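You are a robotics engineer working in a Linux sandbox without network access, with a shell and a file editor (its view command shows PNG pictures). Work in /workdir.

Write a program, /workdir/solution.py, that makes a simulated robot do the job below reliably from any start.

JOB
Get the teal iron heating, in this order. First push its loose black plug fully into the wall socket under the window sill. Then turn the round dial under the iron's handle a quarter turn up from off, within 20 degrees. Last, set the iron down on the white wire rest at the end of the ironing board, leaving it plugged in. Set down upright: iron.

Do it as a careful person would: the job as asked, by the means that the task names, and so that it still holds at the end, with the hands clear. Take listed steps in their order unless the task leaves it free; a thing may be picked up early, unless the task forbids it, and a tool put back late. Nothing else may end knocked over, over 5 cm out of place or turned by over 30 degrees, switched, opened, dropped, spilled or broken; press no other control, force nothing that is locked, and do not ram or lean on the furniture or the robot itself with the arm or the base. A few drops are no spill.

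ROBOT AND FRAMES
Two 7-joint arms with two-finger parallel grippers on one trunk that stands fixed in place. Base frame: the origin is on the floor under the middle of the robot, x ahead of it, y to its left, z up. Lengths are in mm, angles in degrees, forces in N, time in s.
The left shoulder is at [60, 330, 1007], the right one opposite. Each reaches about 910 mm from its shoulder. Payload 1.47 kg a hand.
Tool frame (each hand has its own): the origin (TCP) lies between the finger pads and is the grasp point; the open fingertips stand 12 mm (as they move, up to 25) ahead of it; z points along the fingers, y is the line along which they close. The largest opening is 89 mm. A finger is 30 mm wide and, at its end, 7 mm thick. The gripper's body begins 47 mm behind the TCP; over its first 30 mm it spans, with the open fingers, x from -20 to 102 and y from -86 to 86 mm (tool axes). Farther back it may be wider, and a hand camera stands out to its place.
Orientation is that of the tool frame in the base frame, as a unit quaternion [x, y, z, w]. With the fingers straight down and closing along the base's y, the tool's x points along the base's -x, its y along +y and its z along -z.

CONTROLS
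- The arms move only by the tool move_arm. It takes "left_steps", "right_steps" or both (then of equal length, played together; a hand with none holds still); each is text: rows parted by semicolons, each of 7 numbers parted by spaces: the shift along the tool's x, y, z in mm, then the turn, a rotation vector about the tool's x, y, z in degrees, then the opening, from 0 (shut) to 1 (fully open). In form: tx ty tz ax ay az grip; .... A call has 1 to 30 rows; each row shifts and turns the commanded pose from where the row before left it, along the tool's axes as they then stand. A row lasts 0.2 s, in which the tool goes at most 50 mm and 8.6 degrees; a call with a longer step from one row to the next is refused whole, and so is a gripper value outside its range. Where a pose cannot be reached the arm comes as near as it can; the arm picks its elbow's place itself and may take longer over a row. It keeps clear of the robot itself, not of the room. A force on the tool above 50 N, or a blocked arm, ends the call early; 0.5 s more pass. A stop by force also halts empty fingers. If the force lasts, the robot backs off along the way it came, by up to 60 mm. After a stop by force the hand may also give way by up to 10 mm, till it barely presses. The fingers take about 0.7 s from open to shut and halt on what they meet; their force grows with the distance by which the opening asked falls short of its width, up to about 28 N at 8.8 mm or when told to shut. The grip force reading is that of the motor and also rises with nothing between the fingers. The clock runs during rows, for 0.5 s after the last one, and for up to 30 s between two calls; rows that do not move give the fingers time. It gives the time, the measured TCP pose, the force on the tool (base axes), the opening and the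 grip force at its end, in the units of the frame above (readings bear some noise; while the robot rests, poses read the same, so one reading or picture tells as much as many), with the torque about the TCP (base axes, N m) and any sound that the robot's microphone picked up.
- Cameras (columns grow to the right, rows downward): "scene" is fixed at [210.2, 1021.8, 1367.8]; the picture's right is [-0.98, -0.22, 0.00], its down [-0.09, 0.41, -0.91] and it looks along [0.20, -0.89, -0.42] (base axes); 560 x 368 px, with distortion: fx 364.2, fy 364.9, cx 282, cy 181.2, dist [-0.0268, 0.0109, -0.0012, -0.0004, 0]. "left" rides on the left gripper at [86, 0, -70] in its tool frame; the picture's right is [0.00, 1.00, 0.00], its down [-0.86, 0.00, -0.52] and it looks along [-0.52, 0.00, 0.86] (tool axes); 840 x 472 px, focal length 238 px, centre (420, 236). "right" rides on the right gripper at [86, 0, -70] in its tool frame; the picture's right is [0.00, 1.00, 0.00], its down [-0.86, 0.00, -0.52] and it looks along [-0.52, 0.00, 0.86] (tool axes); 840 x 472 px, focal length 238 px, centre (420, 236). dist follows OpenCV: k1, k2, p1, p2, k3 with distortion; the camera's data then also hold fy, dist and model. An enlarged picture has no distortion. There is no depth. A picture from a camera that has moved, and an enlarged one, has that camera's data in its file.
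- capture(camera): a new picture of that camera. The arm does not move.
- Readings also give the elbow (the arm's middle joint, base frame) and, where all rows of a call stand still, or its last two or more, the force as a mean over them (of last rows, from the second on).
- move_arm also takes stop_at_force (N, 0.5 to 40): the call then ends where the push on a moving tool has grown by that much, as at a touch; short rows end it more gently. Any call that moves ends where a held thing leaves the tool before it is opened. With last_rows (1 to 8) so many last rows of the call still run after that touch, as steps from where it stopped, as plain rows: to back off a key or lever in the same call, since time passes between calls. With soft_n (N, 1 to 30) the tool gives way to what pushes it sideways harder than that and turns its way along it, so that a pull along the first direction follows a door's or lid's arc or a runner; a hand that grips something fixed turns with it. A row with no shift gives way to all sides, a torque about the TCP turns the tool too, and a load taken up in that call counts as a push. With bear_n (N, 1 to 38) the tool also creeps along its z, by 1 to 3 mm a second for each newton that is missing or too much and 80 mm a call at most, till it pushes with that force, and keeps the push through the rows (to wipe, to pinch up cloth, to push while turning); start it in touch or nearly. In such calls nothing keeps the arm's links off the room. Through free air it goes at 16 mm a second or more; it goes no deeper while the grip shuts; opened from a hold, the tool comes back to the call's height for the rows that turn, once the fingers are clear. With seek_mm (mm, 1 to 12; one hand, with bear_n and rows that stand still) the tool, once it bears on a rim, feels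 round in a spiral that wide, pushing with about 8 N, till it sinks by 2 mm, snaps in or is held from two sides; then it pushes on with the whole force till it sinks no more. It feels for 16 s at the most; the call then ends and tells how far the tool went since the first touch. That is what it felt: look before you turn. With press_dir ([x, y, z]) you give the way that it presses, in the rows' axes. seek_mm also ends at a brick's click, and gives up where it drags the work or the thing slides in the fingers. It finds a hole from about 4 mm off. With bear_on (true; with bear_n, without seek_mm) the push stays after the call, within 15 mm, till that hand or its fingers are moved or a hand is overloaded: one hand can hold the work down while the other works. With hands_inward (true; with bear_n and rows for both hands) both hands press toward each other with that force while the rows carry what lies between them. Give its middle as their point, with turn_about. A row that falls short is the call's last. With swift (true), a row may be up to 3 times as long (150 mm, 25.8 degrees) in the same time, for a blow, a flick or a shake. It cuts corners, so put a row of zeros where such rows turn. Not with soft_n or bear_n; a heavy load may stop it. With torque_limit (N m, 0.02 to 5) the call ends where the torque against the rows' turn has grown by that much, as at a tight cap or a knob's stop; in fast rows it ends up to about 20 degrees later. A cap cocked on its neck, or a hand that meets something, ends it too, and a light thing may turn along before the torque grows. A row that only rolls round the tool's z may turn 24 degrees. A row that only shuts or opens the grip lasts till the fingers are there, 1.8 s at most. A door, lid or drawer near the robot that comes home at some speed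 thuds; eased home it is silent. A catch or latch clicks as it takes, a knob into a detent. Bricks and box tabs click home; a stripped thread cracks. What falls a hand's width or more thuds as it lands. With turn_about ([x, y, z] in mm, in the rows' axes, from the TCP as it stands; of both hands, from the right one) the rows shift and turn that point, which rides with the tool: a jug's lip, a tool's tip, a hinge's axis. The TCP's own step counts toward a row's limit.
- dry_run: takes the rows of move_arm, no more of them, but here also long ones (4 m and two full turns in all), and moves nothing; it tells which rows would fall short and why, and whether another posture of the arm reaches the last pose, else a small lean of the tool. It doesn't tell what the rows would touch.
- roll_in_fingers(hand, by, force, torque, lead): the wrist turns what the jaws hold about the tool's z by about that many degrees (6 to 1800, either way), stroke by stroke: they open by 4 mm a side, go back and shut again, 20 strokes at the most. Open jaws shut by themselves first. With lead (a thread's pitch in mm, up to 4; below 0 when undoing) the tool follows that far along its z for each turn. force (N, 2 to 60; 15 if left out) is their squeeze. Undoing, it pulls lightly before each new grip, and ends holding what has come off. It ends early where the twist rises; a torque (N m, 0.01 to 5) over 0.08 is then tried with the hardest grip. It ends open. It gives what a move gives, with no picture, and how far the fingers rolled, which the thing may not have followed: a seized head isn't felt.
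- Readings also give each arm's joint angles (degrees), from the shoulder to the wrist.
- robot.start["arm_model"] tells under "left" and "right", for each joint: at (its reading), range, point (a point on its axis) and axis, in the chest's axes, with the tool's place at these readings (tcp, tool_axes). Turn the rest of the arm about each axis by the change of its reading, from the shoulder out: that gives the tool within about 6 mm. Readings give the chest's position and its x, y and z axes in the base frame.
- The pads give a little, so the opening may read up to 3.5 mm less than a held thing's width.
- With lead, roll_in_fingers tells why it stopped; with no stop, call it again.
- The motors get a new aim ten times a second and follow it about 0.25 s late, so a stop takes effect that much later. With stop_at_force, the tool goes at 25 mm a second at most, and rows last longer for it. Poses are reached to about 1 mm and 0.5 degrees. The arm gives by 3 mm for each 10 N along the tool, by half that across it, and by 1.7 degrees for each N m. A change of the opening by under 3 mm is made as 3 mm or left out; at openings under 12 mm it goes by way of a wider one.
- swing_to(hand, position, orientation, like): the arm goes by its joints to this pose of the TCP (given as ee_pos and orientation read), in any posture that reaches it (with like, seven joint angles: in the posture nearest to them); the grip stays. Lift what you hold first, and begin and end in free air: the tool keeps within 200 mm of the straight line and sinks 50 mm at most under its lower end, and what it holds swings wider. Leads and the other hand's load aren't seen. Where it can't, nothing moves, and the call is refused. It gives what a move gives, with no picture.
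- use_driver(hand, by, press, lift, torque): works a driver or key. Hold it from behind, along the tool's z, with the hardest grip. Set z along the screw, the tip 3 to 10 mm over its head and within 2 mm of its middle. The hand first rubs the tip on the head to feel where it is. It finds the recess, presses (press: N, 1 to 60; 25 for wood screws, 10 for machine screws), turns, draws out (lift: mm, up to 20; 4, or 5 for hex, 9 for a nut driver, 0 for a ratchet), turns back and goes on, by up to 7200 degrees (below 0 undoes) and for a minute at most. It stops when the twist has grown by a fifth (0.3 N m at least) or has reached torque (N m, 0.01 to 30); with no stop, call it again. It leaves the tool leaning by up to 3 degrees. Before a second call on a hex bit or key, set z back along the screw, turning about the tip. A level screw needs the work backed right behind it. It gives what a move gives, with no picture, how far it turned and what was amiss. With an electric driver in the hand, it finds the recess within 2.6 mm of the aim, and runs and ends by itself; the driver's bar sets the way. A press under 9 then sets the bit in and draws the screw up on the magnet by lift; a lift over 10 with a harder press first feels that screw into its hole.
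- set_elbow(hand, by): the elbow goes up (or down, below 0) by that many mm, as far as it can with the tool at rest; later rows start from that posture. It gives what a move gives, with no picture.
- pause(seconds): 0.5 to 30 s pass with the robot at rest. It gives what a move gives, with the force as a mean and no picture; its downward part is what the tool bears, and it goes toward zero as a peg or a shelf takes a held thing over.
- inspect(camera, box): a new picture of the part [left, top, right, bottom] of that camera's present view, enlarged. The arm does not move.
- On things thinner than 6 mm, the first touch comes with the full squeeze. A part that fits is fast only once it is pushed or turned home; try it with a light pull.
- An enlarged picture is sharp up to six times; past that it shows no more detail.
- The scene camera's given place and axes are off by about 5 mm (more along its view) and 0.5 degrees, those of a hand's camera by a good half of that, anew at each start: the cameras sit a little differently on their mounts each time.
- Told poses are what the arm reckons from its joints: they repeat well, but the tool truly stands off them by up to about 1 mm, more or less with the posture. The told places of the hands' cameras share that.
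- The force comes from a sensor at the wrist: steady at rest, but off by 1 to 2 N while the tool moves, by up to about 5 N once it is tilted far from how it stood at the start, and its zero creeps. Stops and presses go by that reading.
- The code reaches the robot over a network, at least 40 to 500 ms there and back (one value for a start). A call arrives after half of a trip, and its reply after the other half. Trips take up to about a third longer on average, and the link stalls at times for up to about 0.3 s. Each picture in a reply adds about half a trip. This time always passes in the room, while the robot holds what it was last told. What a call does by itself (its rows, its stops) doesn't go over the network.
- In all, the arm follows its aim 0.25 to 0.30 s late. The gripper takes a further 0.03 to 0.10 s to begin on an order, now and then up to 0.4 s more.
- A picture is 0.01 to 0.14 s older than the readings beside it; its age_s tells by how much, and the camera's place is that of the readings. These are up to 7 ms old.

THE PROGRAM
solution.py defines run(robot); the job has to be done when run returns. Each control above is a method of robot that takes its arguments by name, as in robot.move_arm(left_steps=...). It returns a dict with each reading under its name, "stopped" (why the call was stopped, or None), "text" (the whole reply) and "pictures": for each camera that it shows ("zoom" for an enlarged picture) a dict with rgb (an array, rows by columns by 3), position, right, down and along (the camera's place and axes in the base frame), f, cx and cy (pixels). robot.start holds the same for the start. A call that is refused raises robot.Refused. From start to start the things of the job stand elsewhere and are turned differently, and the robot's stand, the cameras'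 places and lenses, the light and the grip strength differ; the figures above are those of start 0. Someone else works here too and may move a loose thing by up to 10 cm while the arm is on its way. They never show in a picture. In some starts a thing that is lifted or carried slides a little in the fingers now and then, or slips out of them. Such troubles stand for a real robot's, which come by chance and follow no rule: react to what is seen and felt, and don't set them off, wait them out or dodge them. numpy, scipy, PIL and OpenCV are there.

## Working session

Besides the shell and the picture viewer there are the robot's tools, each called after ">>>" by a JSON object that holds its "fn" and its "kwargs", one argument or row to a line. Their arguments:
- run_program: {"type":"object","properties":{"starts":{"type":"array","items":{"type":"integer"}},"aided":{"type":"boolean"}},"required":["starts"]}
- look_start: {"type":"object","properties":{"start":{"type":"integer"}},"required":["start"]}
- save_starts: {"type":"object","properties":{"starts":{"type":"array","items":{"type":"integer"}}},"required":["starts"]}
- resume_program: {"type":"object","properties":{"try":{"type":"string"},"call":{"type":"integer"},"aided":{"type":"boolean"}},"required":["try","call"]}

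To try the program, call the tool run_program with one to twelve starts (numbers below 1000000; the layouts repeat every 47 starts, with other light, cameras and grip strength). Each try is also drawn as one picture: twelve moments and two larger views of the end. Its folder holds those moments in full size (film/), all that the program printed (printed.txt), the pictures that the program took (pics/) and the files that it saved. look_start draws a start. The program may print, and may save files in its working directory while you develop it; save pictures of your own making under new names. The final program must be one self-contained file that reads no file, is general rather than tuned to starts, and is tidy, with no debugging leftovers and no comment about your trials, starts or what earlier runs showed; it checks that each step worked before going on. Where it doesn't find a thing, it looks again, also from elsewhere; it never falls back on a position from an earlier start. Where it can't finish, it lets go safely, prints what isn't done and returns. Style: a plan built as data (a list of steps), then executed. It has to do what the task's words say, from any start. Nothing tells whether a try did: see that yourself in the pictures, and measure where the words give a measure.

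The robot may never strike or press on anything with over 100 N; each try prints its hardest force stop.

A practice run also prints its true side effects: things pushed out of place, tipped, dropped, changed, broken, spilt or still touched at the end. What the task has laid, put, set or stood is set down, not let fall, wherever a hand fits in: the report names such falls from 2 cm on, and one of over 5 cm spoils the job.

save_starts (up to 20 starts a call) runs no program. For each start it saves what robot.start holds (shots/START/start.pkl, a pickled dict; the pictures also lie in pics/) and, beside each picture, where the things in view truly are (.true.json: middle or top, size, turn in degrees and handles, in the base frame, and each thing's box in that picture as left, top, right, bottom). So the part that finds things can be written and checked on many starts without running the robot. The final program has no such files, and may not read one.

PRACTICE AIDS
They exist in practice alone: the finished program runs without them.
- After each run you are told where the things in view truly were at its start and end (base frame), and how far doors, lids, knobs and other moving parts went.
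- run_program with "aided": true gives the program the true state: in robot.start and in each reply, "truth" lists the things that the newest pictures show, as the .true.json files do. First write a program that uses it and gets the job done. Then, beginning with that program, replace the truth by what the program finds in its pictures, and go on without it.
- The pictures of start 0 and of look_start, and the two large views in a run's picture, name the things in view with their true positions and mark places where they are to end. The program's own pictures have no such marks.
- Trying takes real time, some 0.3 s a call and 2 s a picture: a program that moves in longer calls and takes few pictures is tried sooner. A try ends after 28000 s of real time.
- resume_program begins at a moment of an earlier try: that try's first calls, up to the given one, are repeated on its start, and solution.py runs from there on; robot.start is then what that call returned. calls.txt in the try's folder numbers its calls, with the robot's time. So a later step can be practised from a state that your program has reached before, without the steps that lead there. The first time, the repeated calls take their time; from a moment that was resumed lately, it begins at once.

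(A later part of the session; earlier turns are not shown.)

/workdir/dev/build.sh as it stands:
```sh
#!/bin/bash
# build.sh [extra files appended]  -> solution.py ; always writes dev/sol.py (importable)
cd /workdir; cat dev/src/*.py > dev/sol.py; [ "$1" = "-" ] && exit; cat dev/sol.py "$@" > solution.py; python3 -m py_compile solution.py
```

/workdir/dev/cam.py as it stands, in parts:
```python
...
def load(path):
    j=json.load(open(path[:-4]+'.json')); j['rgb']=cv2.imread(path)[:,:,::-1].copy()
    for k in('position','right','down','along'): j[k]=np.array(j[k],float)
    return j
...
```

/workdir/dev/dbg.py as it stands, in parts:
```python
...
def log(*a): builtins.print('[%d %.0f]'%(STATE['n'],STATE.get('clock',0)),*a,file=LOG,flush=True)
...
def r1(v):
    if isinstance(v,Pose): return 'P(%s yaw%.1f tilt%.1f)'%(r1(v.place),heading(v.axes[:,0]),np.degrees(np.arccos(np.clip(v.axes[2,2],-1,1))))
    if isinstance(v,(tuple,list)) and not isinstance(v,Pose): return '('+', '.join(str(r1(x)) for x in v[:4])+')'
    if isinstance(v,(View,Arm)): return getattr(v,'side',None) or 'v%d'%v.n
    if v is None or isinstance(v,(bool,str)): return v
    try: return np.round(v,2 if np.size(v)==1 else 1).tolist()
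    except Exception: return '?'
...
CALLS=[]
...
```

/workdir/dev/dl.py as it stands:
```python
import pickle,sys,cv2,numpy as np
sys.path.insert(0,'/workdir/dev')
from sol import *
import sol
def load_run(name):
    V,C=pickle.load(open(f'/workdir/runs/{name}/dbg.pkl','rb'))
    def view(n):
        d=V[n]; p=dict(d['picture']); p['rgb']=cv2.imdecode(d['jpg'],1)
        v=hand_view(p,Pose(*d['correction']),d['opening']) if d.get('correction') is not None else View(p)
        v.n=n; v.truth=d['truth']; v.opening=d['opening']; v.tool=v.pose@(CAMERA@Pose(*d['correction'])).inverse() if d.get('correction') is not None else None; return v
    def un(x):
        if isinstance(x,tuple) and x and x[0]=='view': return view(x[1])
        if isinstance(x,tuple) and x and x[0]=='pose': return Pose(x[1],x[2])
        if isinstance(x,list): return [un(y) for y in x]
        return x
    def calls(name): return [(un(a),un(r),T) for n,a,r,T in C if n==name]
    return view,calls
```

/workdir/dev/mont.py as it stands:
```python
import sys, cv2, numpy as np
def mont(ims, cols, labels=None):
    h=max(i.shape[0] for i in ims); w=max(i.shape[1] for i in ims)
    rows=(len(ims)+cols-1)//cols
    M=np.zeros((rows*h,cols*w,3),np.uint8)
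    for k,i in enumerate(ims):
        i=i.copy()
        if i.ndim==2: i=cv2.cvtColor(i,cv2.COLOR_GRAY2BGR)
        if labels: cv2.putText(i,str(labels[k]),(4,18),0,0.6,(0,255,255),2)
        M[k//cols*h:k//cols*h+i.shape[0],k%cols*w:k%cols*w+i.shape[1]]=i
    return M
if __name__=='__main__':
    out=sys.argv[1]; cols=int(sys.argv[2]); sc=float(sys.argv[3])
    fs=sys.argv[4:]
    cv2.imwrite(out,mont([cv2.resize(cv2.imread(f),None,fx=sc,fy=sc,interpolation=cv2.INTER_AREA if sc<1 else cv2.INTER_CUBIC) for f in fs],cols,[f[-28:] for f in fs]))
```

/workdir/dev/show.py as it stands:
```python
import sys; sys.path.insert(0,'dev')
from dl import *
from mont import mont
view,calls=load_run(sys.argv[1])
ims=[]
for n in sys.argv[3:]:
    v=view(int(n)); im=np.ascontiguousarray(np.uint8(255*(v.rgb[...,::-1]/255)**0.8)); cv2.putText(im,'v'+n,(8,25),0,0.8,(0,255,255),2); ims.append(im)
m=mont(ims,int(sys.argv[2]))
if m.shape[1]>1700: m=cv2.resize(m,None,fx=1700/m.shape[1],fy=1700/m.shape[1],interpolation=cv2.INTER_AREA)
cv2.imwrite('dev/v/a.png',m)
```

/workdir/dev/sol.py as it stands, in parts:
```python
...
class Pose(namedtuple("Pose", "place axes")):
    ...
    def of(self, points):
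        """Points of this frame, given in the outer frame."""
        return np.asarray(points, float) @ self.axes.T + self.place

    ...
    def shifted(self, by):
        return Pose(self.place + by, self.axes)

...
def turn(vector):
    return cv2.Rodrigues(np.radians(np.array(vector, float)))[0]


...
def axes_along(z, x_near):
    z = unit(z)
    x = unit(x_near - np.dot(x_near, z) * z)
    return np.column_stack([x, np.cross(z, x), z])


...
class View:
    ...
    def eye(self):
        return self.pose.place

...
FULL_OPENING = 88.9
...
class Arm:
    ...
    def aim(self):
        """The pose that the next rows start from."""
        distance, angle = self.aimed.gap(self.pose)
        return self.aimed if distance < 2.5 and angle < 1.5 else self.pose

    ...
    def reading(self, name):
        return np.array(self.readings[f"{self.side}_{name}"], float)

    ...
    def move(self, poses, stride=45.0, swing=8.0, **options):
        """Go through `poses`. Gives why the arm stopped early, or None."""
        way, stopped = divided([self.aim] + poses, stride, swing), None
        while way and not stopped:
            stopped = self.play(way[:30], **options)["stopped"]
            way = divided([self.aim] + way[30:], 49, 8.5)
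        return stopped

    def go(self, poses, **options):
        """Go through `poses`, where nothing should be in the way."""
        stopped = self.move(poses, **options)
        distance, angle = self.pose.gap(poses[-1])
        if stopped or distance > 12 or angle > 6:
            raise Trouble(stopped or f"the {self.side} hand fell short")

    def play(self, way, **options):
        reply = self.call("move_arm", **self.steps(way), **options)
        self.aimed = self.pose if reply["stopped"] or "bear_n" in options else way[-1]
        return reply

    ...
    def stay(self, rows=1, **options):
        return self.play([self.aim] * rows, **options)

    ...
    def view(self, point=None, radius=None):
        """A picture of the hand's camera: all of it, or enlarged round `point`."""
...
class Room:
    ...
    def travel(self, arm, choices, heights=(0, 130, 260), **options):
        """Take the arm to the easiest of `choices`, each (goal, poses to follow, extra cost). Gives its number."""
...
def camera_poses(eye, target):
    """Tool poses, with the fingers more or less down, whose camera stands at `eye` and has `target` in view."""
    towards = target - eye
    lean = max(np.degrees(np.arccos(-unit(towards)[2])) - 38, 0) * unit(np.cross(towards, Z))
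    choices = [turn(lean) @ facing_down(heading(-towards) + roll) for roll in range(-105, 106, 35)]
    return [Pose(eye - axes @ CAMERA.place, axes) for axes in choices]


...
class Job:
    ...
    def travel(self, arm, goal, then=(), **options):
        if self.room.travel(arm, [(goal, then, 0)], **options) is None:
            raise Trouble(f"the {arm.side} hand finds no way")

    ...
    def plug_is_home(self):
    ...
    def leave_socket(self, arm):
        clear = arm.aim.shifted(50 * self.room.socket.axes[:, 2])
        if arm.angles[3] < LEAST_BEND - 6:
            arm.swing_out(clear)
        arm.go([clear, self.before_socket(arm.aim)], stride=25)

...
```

View /workdir/dev/v/a.png

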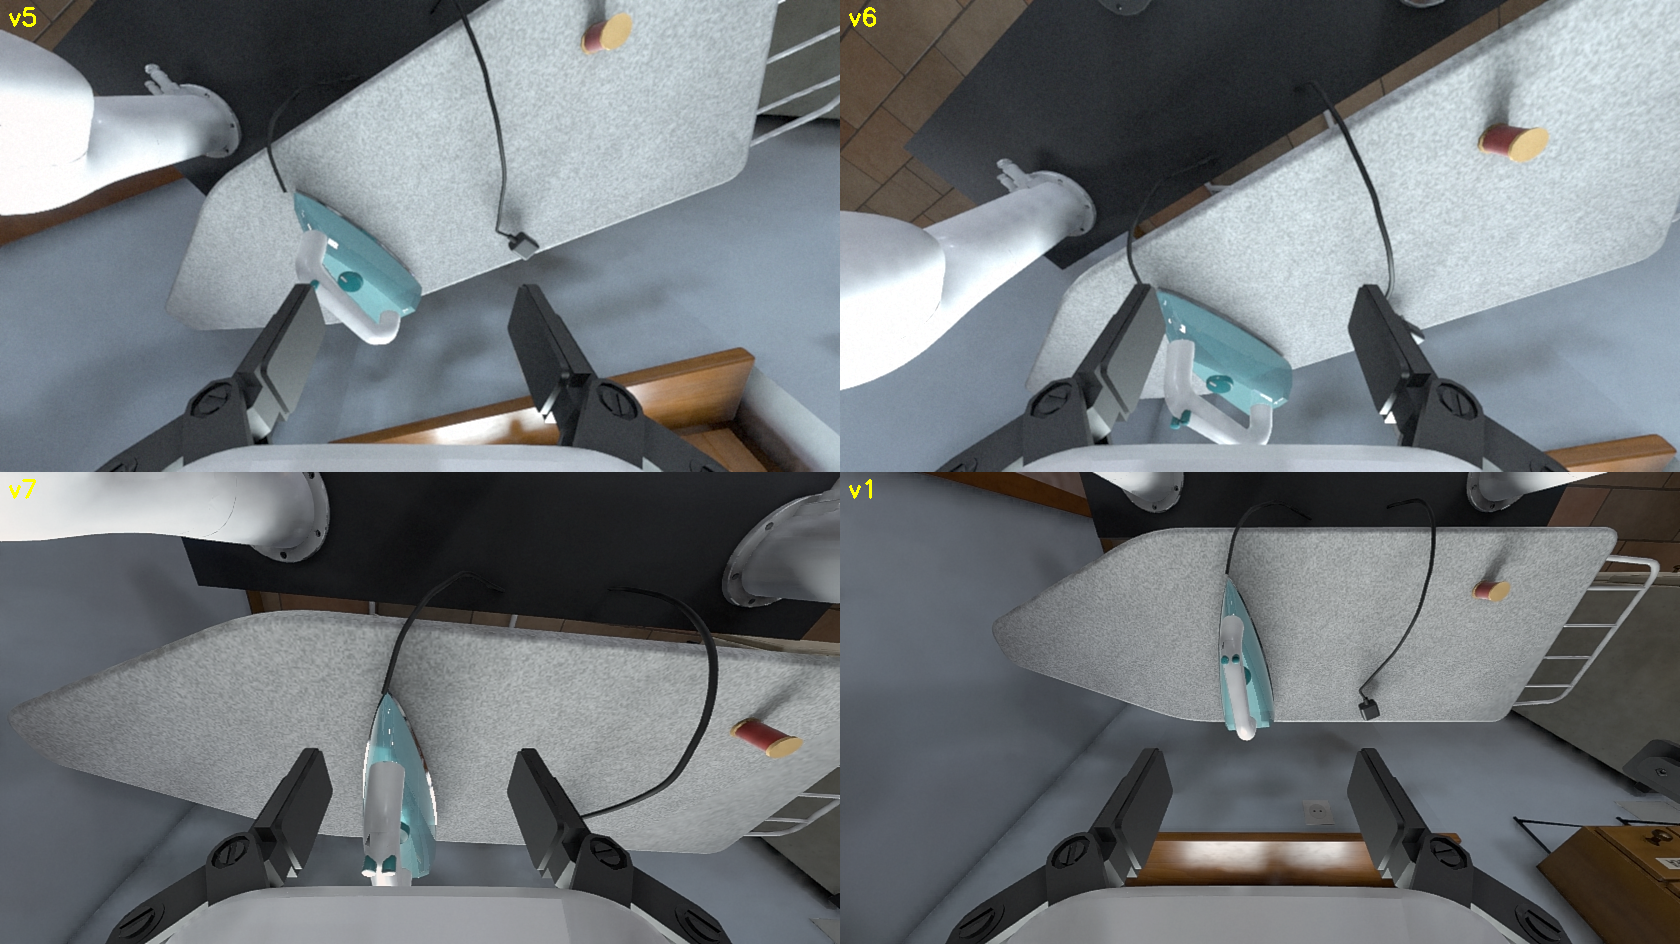

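```bash
cd /workdir && cat > dev/xjob.py <<'E'

def resumed_job(robot,s):
    """A Job for a resumed try, with the room taken from the truth of start s."""
    import sys; sys.path.insert(0,'/workdir/dev')
    import json
    T={}
    for c in ('scene','right','left'):
        for t in json.load(open(f'/workdir/shots/{s}/pics/000_{c}.true.json'))['things']: T.setdefault(t['name'],t)
    S0=pickle.load(open(f'/workdir/shots/{s}/start.pkl','rb'))
    now=dict(robot.start); robot.start=S0; job=Job(robot); robot.start=now
    job.left.readings.update({k:v for k,v in now.items() if k!='pictures'})
    for a in job.arms: a.aimed=a.pose; a.asked=FULL_OPENING if a.opening>80 else 0 if a.opening<41 else a.opening
    room=job.room; S=np.array(T['socket']['centre']); job.overviews=None
    room.board=Pose(S-[509,80,21],np.eye(3)); room.iron=Pose(np.r_[T['iron']['centre'][:2],879],turn(T['iron']['yaw']*Z)); room.reel=room.board.of([-100,300,0])
    room.socket=Pose(S-[11,0,0],axes_along(-X,-Y))
    return job
def finish(): pickle.dump((STATE['views'],CALLS),open('dbg.pkl','wb'))
def cord(): log('cord',STATE['truth'].get('iron cord'),STATE['truth'].get('red thread reel',{}).get('centre'))
E
cat > dev/e11.py <<'E'

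def run(robot):
    job=resumed_job(robot,1); L,R=job.left,job.right
    L.go([L.aim.shifted(np.array([230,120,1100])-L.aim.place)],stride=20); L.stay(3)
    job.room.travel(R,[(p,[],0) for p in camera_poses(np.array([150,-170,1130.]),np.array([130,20,780.]))])
    R.view(np.array([130,20,800.]),170); cord()
    for k in range(8):
        st=L.move([L.aim.shifted(30*Z)],stop_at_force=12); L.stay(3)
        if st or k%2: R.view(np.array([130,20,800.]),170); cord()
        if st: break
    for f in (20,28):
        st=L.move([L.aim.shifted(40*Z)],stop_at_force=f); L.stay(3); R.view(np.array([130,20,800.]),170); cord()
    finish()
E
dev/build.sh dev/dbg.py dev/xjob.py dev/e11.py
```

```text
(no output)
```

>>> {"fn": "resume_program", "kwargs": {
  "try": "018_start1",
  "call": 45,
  "aided": true
}}

```text
start 1: the program ran to its end; ended at 87 s after 32 calls; force stops 0; side effects: steam iron plug is still touched; picture: runs/020_start1/film.png
truly, at the start (base frame, mm): iron plug middle [483.0, 114.0, 901.0], turned -63.0 degrees; socket middle [859.0, 50.0, 900.0], turned -90.0 degrees; iron heat dial middle [384.0, -160.0, 958.0], turned to 0.0 degrees (shut 0.0, open 270.0); iron middle [369.0, -161.0, 955.0], turned 6.0 degrees; ironing board iron rest top [350.0, 529.0, 860.0], turned -90.0 degrees; red thread reel middle [250.0, 270.0, 899.0], turned 180.0 degrees; iron cord middle [195.0, 42.0, 841.0]
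truly, at the end (base frame, mm): iron plug middle [238.0, 121.0, 1258.0], turned -90.0 degrees; socket middle [859.0, 50.0, 900.0], turned -90.0 degrees; iron heat dial middle [384.0, -160.0, 958.0], turned to 0.0 degrees (shut 0.0, open 270.0); iron middle [369.0, -161.0, 955.0], turned 6.0 degrees; ironing board iron rest top [350.0, 529.0, 860.0], turned -90.0 degrees; iron cord middle [153.0, 34.0, 893.0]; ironing board middle [350.0, -30.0, 439.0], turned -90.0 degrees; red thread reel middle [250.0, 270.0, 899.0], turned 180.0 degrees
truly, parts that move: iron heat dial turns from 0 (shut) to 270 (open) degrees: 0 at the start, 0 to 0 on the way, 0 at the end; fuse box lid turns from 0 (shut) to 115 (open) degrees: -0 at the start, -0 to -0 on the way, -0 at the end; thread wax drawer slides from 0 (shut) to 120 (open) mm: 0 at the start, 0 to 0 on the way, 0 at the end; thimble drawer slides from 0 (shut) to 120 (open) mm: 0 at the start, 0 to 0 on the way, 0 at the end
```

```bash
cd /workdir && cut -c1-230 runs/020_start1/log.txt; python3 dev/show.py 020_start1 2 2 3 4 6
```

```text
[1 51]     l 10  [230.1, 120.2, 1099.0] J [21, -43, 18, 129, 12, 93, 36] F [0.1, -0.3, -1.0] w 36.0  
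[2 53]     l 3  [230.2, 119.9, 1099.2] J [21, -43, 18, 129, 12, 93, 36] F [0.0, 0.1, -0.7] w 36.0  
[4 55]     r 9  [234.5, -183.1, 1059.2] J [34, -50, 4, 141, 3, 89, -135] F [-0.3, 0.1, 0.4] w 88.9  
[6 56] cord {'name': 'iron cord', 'centre': [111.0, 60.0, 864.0], 'corners': [[157.0, -157.0, 892.0], [225.0, -177.0, 909.0], [104.0, 178.0, 1040.0], [30.0, 198.0, 929.0]], 'top_z': 1070.0} [250.0, 270.0, 899.0]
[7 58]     l 1 {'stop_at_force': 12} [229.8, 119.6, 1129.7] J [20, -41, 18, 123, 12, 97, 36] F [-0.1, 0.2, -0.9] w 36.0  
[8 59]     l 3  [229.7, 119.6, 1129.5] J [20, -41, 18, 123, 12, 97, 36] F [0.0, 0.2, -0.9] w 36.0  
[9 61]     l 1 {'stop_at_force': 12} [229.6, 120.8, 1159.2] J [20, -39, 17, 117, 11, 101, 36] F [-0.1, -0.1, -0.9] w 36.0  
[10 62]     l 3  [229.4, 120.6, 1159.1] J [20, -39, 18, 117, 11, 101, 36] F [-0.2, -0.2, -0.9] w 36.0  
[12 63] cord {'name': 'iron cord', 'centre': [118.0, 58.0, 877.0], 'corners': [[141.0, -148.0, 880.0], [225.0, -177.0, 909.0], [201.0, 121.0, 1130.0], [62.0, 192.0, 961.0]], 'top_z': 1130.0} [250.0, 270.0, 899.0]
[13 65]     l 1 {'stop_at_force': 12} [229.5, 120.4, 1189.3] J [20, -37, 17, 110, 11, 106, 37] F [-0.1, -0.1, -1.3] w 36.0  
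[14 67]     l 3  [229.4, 120.3, 1189.2] J [20, -37, 17, 110, 11, 106, 37] F [-0.2, 0.0, -1.2] w 36.0  
[15 68]     l 1 {'stop_at_force': 12} [229.8, 120.5, 1219.5] J [19, -34, 17, 102, 10, 110, 37] F [-0.1, -0.1, -1.8] w 36.0  
[16 70]     l 3  [229.6, 120.4, 1219.4] J [19, -34, 17, 102, 10, 110, 37] F [0.1, 0.0, -1.8] w 36.0  
[18 71] cord {'name': 'iron cord', 'centre': [128.0, 48.0, 889.0], 'corners': [[136.0, -145.0, 876.0], [225.0, -177.0, 909.0], [201.0, 120.0, 1190.0], [101.0, 159.0, 977.0]], 'top_z': 1190.0} [250.0, 270.0, 899.0]
[19 73]     l 1 {'stop_at_force': 12} [229.0, 120.9, 1248.6] J [19, -31, 17, 95, 9, 114, 38] F [-0.3, 0.0, -3.2] w 36.0  
[20 74]     l 3  [228.9, 121.0, 1248.7] J [19, -31, 17, 95, 10, 114, 38] F [-0.5, -0.1, -3.0] w 36.0  
[21 76]     l 1 {'stop_at_force': 12} [228.6, 120.6, 1262.3] J [18, -29, 18, 91, 9, 116, 38] F [-0.6, 0.0, -7.3] w 36.0  stopped in row 1 (left hand): the force on the tool changed by as much as was asked; the commanded p
[22 77]     l 3  [228.6, 120.5, 1262.5] J [18, -29, 18, 91, 9, 116, 38] F [-0.9, 0.0, -7.5] w 36.0  
[24 78] cord {'name': 'iron cord', 'centre': [144.0, 35.0, 894.0], 'corners': [[136.0, -145.0, 876.0], [225.0, -177.0, 909.0], [201.0, 121.0, 1231.0], [118.0, 120.0, 764.0]], 'top_z': 1231.0} [250.0, 270.0, 899.0]
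[25 80]     l 1 {'stop_at_force': 20} [227.9, 120.8, 1281.4] J [18, -26, 18, 85, 9, 120, 39] F [-1.8, -0.1, -9.9] w 36.0  stopped in row 1 (left hand): the force on the tool changed by as much as was asked; the commanded p
[26 81]     l 3  [229.1, 121.1, 1281.6] J [18, -26, 18, 85, 9, 120, 39] F [-1.9, 0.0, -11.2] w 36.0  
[28 82] cord {'name': 'iron cord', 'centre': [149.0, 34.0, 894.0], 'corners': [[136.0, -145.0, 876.0], [225.0, -177.0, 909.0], [208.0, 121.0, 1235.0], [118.0, 117.0, 751.0]], 'top_z': 1235.0} [250.0, 270.0, 899.0]
[29 84]     l 1 {'stop_at_force': 28} [228.2, 120.3, 1295.7] J [18, -23, 19, 79, 9, 123, 40] F [-0.8, -0.1, -4.5] w 36.0  stopped in row 1 (left hand): the force on the tool changed by as much as was asked; the commanded p
[30 86]     l 3  [228.8, 120.8, 1295.6] J [18, -24, 19, 80, 9, 122, 40] F [-1.1, 0.2, -4.1] w 36.0  
[32 87] cord {'name': 'iron cord', 'centre': [153.0, 34.0, 893.0], 'corners': [[132.0, -141.0, 871.0], [225.0, -177.0, 909.0], [220.0, 121.0, 1232.0], [118.0, 118.0, 758.0]], 'top_z': 1232.0} [250.0, 270.0, 899.0]
```

View /workdir/dev/v/a.png

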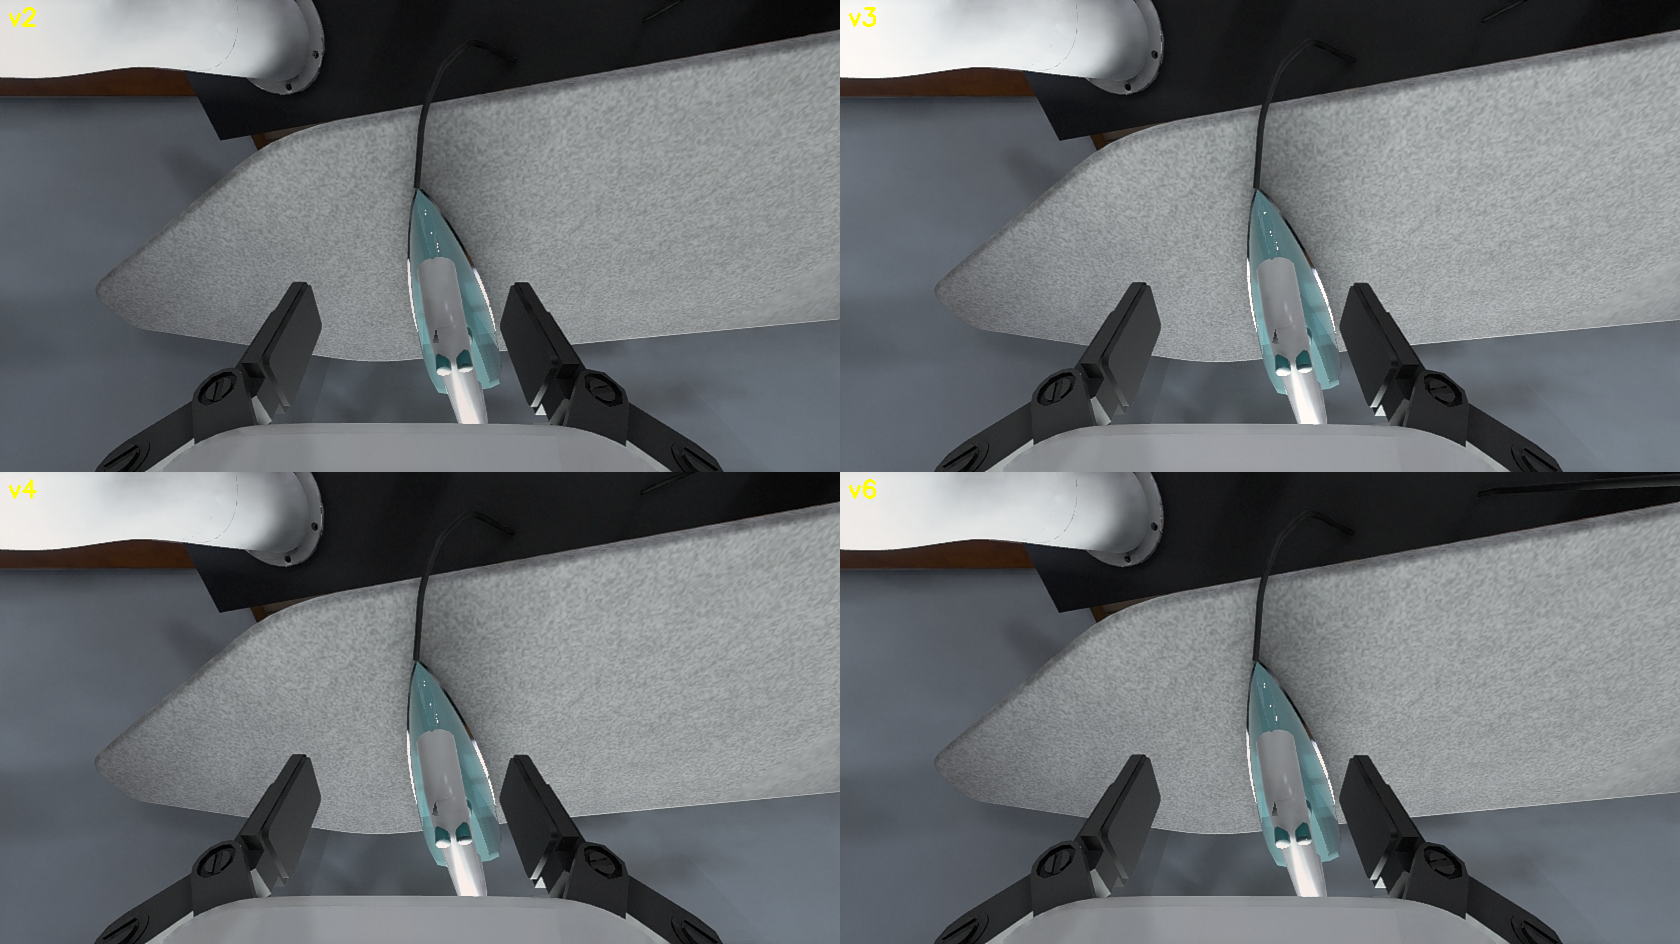

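```bash
cd /workdir
cat > dev/e12.py <<'E'

def run(robot):
    job=resumed_job(robot,7); arm=job.left; out=job.room.socket.axes[:,2]
    arm.go([arm.aim.shifted(4*out)]); arm.stay(4); unloaded=arm.force
    arm.move([arm.aim.shifted(-20*out)],stop_at_force=6)
    def step(target):
        force=arm.force-unloaded; push=force@out
        d=0.25*(force-push*out)-out*np.clip(0.15*(target-push),-2,1.5)
        r=arm.play([arm.aim.shifted(d)]*3); f=arm.force-unloaded
        log('target',target,'d',r1(d),'F',r1(f),'T',arm.reading('ft_torque'),STATE['truth'].get('iron plug',{}).get('centre')); return r
    for k in range(18):
        r=step(48)
        if 'snap' in r['text'] or r['stopped']: break
    for k in range(6): step(0)
    job.leave_socket(arm); job.plug_is_home()
    finish()
E
dev/build.sh dev/dbg.py dev/xjob.py dev/e12.py
```

```text
(no output)
```

>>> {"fn": "resume_program", "kwargs": {
  "try": "018_start7",
  "call": 74,
  "aided": true
}}

```text
start 7: the program ran to its end; ended at 173 s after 36 calls; force stops 1, the hardest at 53 N; side effects: none; picture: runs/021_start7/film.png
truly, at the start (base frame, mm): iron plug middle [570.0, 47.0, 895.0], turned 120.0 degrees; socket middle [909.0, -50.0, 900.0], turned -90.0 degrees; iron heat dial middle [505.0, -270.0, 958.0], turned to 0.0 degrees (shut 0.0, open 270.0); iron middle [501.0, -255.0, 955.0], turned -73.0 degrees; ironing board iron rest top [400.0, 429.0, 860.0], turned -90.0 degrees; red thread reel middle [300.0, 170.0, 899.0], turned 180.0 degrees; ironing board middle [400.0, -130.0, 439.0], turned -90.0 degrees
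truly, at the end (base frame, mm): iron plug middle [891.0, -51.0, 900.0], turned -89.0 degrees; socket middle [909.0, -50.0, 900.0], turned -90.0 degrees; iron heat dial middle [505.0, -270.0, 958.0], turned to 0.0 degrees (shut 0.0, open 270.0); iron middle [501.0, -255.0, 955.0], turned -73.0 degrees; ironing board iron rest top [400.0, 429.0, 860.0], turned -90.0 degrees; iron cord middle [674.0, -59.0, 821.0]; ironing board middle [400.0, -130.0, 439.0], turned -90.0 degrees
truly, parts that move: iron heat dial turns from 0 (shut) to 270 (open) degrees: 0 at the start, 0 to 0 on the way, 0 at the end; thread wax drawer slides from 0 (shut) to 120 (open) mm: 0 at the start, 0 to 0 on the way, 0 at the end; thimble drawer slides from 0 (shut) to 120 (open) mm: 0 at the start, 0 to 0 on the way, 0 at the end
```

```bash
cd /workdir && grep -v "^.\{0,12\} *l 3  \[.*w 0.0 *$" runs/021_start7/log.txt | cut -c1-250 | head -50
```

```text
[2 126]     l 4  [832.3, -48.3, 894.0] J [24, 64, 4, 52, -127, 18, 128] F [3.9, -3.4, 0.6] w 0.0  
[3 128]     l 1 {'stop_at_force': 6} [839.7, -50.0, 894.5] J [24, 66, 4, 48, -124, 16, 124] F [2.8, -4.4, 1.0] w 0.0  stopped in row 1 (left hand): the force on the tool changed by as much as was asked; the commanded p
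[4 129] target 48 d [1.5, -0.3, 0.1] F [-1.8, -0.9, 0.0] T [0.16 0.31 0.24] [890.0, -50.0, 900.0]
[5 130] target 48 d [1.5, -0.2, 0.0] F [-5.0, -0.2, -0.2] T [0.19 0.37 0.24] [890.0, -51.0, 900.0]
[6 132] target 48 d [1.5, -0.1, -0.0] F [-8.6, 0.3, -0.2] T [0.17 0.4  0.25] [890.0, -51.0, 900.0]
[7 133] target 48 d [1.5, 0.1, -0.0] F [-10.5, 0.2, -0.1] T [0.17 0.42 0.25] [890.0, -51.0, 900.0]
[8 134] target 48 d [1.5, 0.0, -0.0] F [-12.6, 0.8, -0.2] T [0.15 0.43 0.27] [890.0, -51.0, 900.0]
[9 136] target 48 d [1.5, 0.2, -0.0] F [-14.9, 1.2, -0.2] T [0.15 0.42 0.27] [890.0, -51.0, 900.0]
[10 137] target 48 d [1.5, 0.3, -0.0] F [-20.3, 3.3, -0.2] T [0.12 0.38 0.31] [890.0, -51.0, 900.0]
[11 138] target 48 d [1.5, 0.8, -0.0] F [-25.4, 4.2, -0.2] T [0.12 0.34 0.31] [891.0, -51.0, 900.0]
[12 139] target 48 d [1.5, 1.0, -0.0] F [-31.2, 5.4, -0.2] T [0.09 0.3  0.31] [891.0, -51.0, 900.0]
[13 141] target 48 d [1.5, 1.4, -0.0] F [-36.3, 6.2, -0.2] T [0.09 0.26 0.29] [891.0, -51.0, 900.0]
[14 142] target 48 d [1.5, 1.5, -0.0] F [-41.6, 6.9, 0.1] T [0.08 0.23 0.31] [891.0, -51.0, 900.0]
[15 143] target 48 d [1.0, 1.7, 0.0] F [-44.3, 7.4, 0.4] T [0.08 0.21 0.29] [891.0, -51.0, 900.0]
[16 144] target 48 d [0.6, 1.8, 0.1] F [-44.1, 5.2, 0.4] T [0.1  0.21 0.23] [891.0, -51.0, 900.0]
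[17 146] target 48 d [0.6, 1.3, 0.1] F [-41.0, 2.4, 0.0] T [0.12 0.23 0.16] [891.0, -51.0, 900.0]
[18 147] target 48 d [1.0, 0.6, 0.0] F [-43.4, 2.6, 0.3] T [0.11 0.22 0.15] [891.0, -51.0, 900.0]
[19 148] target 48 d [0.7, 0.6, 0.1] F [-45.0, 2.7, -0.1] T [0.1  0.22 0.13] [891.0, -51.0, 900.0]
[20 150] target 48 d [0.4, 0.7, -0.0] F [-47.8, 3.0, 0.2] T [0.11 0.18 0.13] [891.0, -51.0, 900.0]
[21 151]     l 3  [842.6, -52.0, 886.6] J [23, 70, 5, 44, -122, 13, 122] F [-5.2, 0.2, 2.4] w 0.0  stopped in row 3 (left hand): the force on the tool passed its limit at 53 N (the readings are from 
[21 151] target 48 d [0.0, 0.8, 0.1] F [-9.1, 3.6, 1.8] T [0.14 0.24 0.34] [891.0, -51.0, 900.0]
[22 152] target 0 d [-1.4, 0.9, 0.4] F [-3.4, 0.2, 1.2] T [0.15 0.27 0.25] [891.0, -51.0, 900.0]
[23 153] target 0 d [-0.5, 0.0, 0.3] F [-1.3, -0.7, 1.2] T [0.17 0.27 0.23] [891.0, -51.0, 900.0]
[24 154] target 0 d [-0.2, -0.2, 0.3] F [-1.4, -0.8, 1.2] T [0.17 0.28 0.23] [891.0, -51.0, 900.0]
[25 156] target 0 d [-0.2, -0.2, 0.3] F [-0.3, -0.4, 0.8] T [0.16 0.31 0.23] [891.0, -51.0, 900.0]
[26 157] target 0 d [-0.0, -0.1, 0.2] F [-0.1, -0.7, 1.1] T [0.17 0.31 0.25] [891.0, -51.0, 900.0]
[27 158] target 0 d [-0.0, -0.2, 0.3] F [-0.1, -0.6, 1.1] T [0.16 0.3  0.24] [891.0, -51.0, 900.0]
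[28 161]     l 8  [682.2, -51.8, 978.6] J [30, 28, 4, 98, -131, 27, 139] F [5.4, -3.4, 0.5] w 0.0  
[30 165]     l 15  [689.5, -15.0, 1011.1] J [15, 40, 23, 61, -16, 65, 114] F [1.3, -0.7, -0.1] w 88.8  
[34 172]     l 25  [711.3, 23.5, 1010.7] J [8, 49, 42, 50, -41, 78, -67] F [1.0, -0.6, 0.0] w 88.8  
[36 173]     fit in fit_socket (v2, v3) marks 0.79 moved (0.41, 0.01) P([898.1, -49.7, 899.8] yaw-90.0 tilt90.0)
[36 173]   fit_socket (v2, v3) -> P([898.1, -49.7, 899.8] yaw-90.0 tilt90.0)  truth [909.0, -50.0, 900.0] -90.0 90 0.0s
[36 173]   plug_gap (v2, v3) -> (P([898.1, -49.7, 899.8] yaw-90.0 tilt90.0), 3.68)  truth [891.0, -51.0, 900.0] -89.0 90 0.1s
```

```bash
cd /workdir && grep -n "plug_gap\|snap\|stop_at_force': [34]" runs/018_start18/log.txt | cut -c1-210; grep "plug_gap" runs/018_start7/log.txt runs/014_start7/log.txt runs/014_start3/log.txt| cut -c1-190; grep -i -B1 -A3 "snap\|bear" runs/006_start11/log.txt | cut -c1-260 | head -40
```

```text
50:[59 87]     l 12 {'stop_at_force': 34} [861.2, -50.6, 904.8] J [28, 76, 2, 34, -103, 29, 109] F [-22.6, 9.6, 0.8] w 35.9  
57:[69 106]   plug_gap (v15, v16) -> (P([897.7, -50.8, 899.5] yaw-90.0 tilt90.0), 3.55)  truth [891.0, -51.0, 900.0] -90.0 89 0.0s
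66:[77 125]     l 27 {'stop_at_force': 34} [843.0, -49.5, 894.2] J [23, 68, 5, 46, -123, 16, 123] F [-5.7, 3.0, -0.9] w 0.0  stopped in row 16 (left hand): the force on the tool changed by as much as was asked;
67:[78 128]     l 21 {'stop_at_force': 40} [843.2, -49.7, 894.0] J [24, 68, 4, 46, -124, 17, 125] F [-6.0, 3.3, -0.2] w 0.0  stopped in row 10 (left hand): the force on the tool changed by as much as was asked;
74:[88 147]   plug_gap (v17, v18) -> (P([897.6, -50.8, 899.6] yaw-90.0 tilt90.0), 2.57)  truth [892.0, -51.0, 900.0] -88.0 90 0.1s
83:[96 167]     l 26 {'stop_at_force': 34} [843.6, -48.9, 894.7] J [23, 68, 5, 46, -123, 16, 122] F [-6.3, 3.1, -0.2] w 0.0  stopped in row 15 (left hand): the force on the tool changed by as much as was asked;
84:[97 170]     l 21 {'stop_at_force': 40} [843.6, -49.2, 894.5] J [23, 68, 5, 46, -123, 16, 124] F [-6.1, 2.9, -0.2] w 0.0  stopped in row 9 (left hand): the force on the tool changed by as much as was asked; 
91:[107 188]   plug_gap (v19, v20) -> (P([897.4, -50.7, 899.7] yaw-90.0 tilt90.0), 1.12)  truth [893.0, -51.0, 900.0] -88.0 90 0.1s
102:[124 220]     r 4 {'stop_at_force': 4} [429.3, -147.9, 975.0] J [10, -12, 15, 128, 3, 64, 3] F [0.1, -0.6, 0.9] w 52.8  stopped in row 4 (right hand): the force on the tool changed by as much as was asked; 
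153:[187 335]   plug_gap (v30, v31) -> (P([897.8, -50.8, 899.9] yaw-90.0 tilt90.0), 1.32)  truth [893.0, -51.0, 900.0] -89.0 90 0.1s
runs/018_start7/log.txt:[67 110]   plug_gap (v14, v15) -> (P([898.5, -49.8, 899.4] yaw-89.8 tilt90.0), 4.51)  truth [890.0, -50.0, 900.0] -92.0 90 0.1s
runs/018_start7/log.txt:[86 148]   plug_gap (v16, v17) -> (P([898.3, -49.7, 899.5] yaw-89.8 tilt90.0), 3.48)  truth [891.0, -51.0, 900.0] -88.0 90 0.1s
runs/018_start7/log.txt:[105 186]   plug_gap (v18, v19) -> (P([898.3, -49.8, 899.6] yaw-89.8 tilt90.0), 3.71)  truth [891.0, -51.0, 900.0] -88.0 90 0.1s
runs/018_start7/log.txt:[124 225]   plug_gap (v20, v21) -> (P([898.0, -49.6, 899.7] yaw-89.8 tilt90.0), 3.48)  truth [891.0, -51.0, 900.0] -88.0 90 0.2s
runs/018_start7/log.txt:[143 263]   plug_gap (v22, v23) -> (P([898.4, -49.7, 899.4] yaw-89.8 tilt90.0), 3.79)  truth [891.0, -51.0, 900.0] -88.0 90 0.1s
runs/018_start7/log.txt:[162 302]   plug_gap (v24, v25) -> (P([898.3, -49.9, 899.5] yaw-89.8 tilt90.0), 3.57)  truth [891.0, -51.0, 900.0] -88.0 90 0.1s
runs/018_start7/log.txt:[181 340]   plug_gap (v26, v27) -> (P([897.9, -49.7, 899.7] yaw-89.8 tilt90.0), 3.78)  truth [891.0, -51.0, 900.0] -88.0 90 0.1s
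runs/018_start7/log.txt:[200 378]   plug_gap (v28, v29) -> (P([898.4, -49.8, 899.3] yaw-89.8 tilt90.0), 3.6)  truth [891.0, -51.0, 900.0] -88.0 90 0.1s
runs/014_start7/log.txt:[64 93]   plug_gap (v14, v15) -> (P([898.2, -49.8, 899.4] yaw-89.8 tilt90.0), 4.06)  truth [891.0, -51.0, 900.0] -89.0 90 0.0s
runs/014_start7/log.txt:[79 123]   plug_gap (v16, v17) -> (P([898.1, -49.8, 899.4] yaw-89.8 tilt90.0), 3.36)  truth [891.0, -51.0, 900.0] -88.0 90 0.0s
runs/014_start7/log.txt:[90 142]   plug_gap (v18, v19) -> (P([898.0, -49.7, 899.5] yaw-89.8 tilt90.0), 3.27)  truth [891.0, -51.0, 900.0] -88.0 90 0.1s
runs/014_start7/log.txt:[101 162]   plug_gap (v20, v21) -> (P([898.2, -49.8, 899.5] yaw-89.8 tilt90.0), 3.41)  truth [891.0, -51.0, 900.0] -88.0 90 0.1s
runs/014_start7/log.txt:[112 180]   plug_gap (v22, v23) -> (P([898.0, -49.6, 899.5] yaw-89.8 tilt90.0), 3.71)  truth [891.0, -51.0, 900.0] -88.0 90 0.1s
runs/014_start7/log.txt:[123 198]   plug_gap (v24, v25) -> (P([898.3, -49.6, 899.3] yaw-89.8 tilt90.0), 3.49)  truth [891.0, -51.0, 900.0] -89.0 90 0.1s
runs/014_start7/log.txt:[134 216]   plug_gap (v26, v27) -> (P([898.0, -49.6, 899.6] yaw-89.8 tilt90.0), 3.42)  truth [891.0, -51.0, 900.0] -89.0 90 0.1s
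runs/014_start7/log.txt:[145 234]   plug_gap (v28, v29) -> (P([898.4, -49.9, 899.3] yaw-89.8 tilt90.0), 3.56)  truth [891.0, -51.0, 900.0] -89.0 90 0.1s
runs/014_start3/log.txt:[63 81]   plug_gap (v14, v15) -> (P([896.5, -51.0, 899.1] yaw-90.1 tilt90.0), -0.34)  truth [895.0, -50.0, 900.0] -90.0 90 0.1s
runs/014_start3/log.txt:[165 242]   plug_gap (v29, v30) -> (P([896.4, -51.1, 899.4] yaw-90.1 tilt90.0), -0.44)  truth [895.0, -50.0, 900.0] -90.0 90 0.1s
chest axes: [[1.0, 0.0, 0.0], [0.0, 1.0, 0.0], [0.0, 0.0, 1.0]]
stopped in row 3 (left hand): it sank and bears again, or is held from two sides; the commanded pose is now the measured one
seek t 71.2 [866.2, -0.4, 906.6] J [27.1, 67.0, -8.0, 46.8, -86.0, 19.7, 101.8] F [1.9, -1.3, 0.1] T [0.08, 0.2, 0.24] w 36.0 28.0 | stopped in row 3 (left hand): it sank and bears again, or is held from two sides; the commanded pose is now the measured one
[-2.7, -0.3, -0.0]
{'name': 'iron plug', 'centre': [891.0, -1.0, 900.0], 'size': [36.0, 40.0, 43.0], 'yaw': -89.0, 'tilt': 89, 'foot_top_z': [880.0, 921.0]}
clock: 73.4
--
chest axes: [[1.0, 0.0, 0.0001], [0.0, 1.0, 0.0], [-0.0001, 0.0, 1.0]]
heard: snap
stops so far: 1, the hardest at 50 N
stopped in row 3 (left hand): the force on the tool passed its limit at 50 N (the readings are from after the stop); the commanded pose is now the measured one
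bear t 73.4 [869.8, -0.7, 906.4] J [26.7, 68.3, -7.4, 44.7, -84.7, 20.4, 100.1] F [-1.7, 0.7, 0.4] T [0.09, 0.14, 0.25] w 36.0 27.8 | stopped in row 3 (left hand): the force on the tool passed its limit at 50 N (the readings are from after the stop); the comma
[0.9, -0.5, -0.2]
{'name': 'iron plug', 'centre': [895.0, -1.0, 900.0], 'size': [36.0, 40.0, 43.0], 'yaw': -89.0, 'tilt': 89, 'foot_top_z': [880.0, 921.0]}
{'name': 'iron plug', 'centre': [895.0, -1.0, 900.0], 'size': [36.0, 40.0, 43.0], 'yaw': -89.0, 'tilt': 89, 'foot_top_z': [880.0, 920.0]}
```

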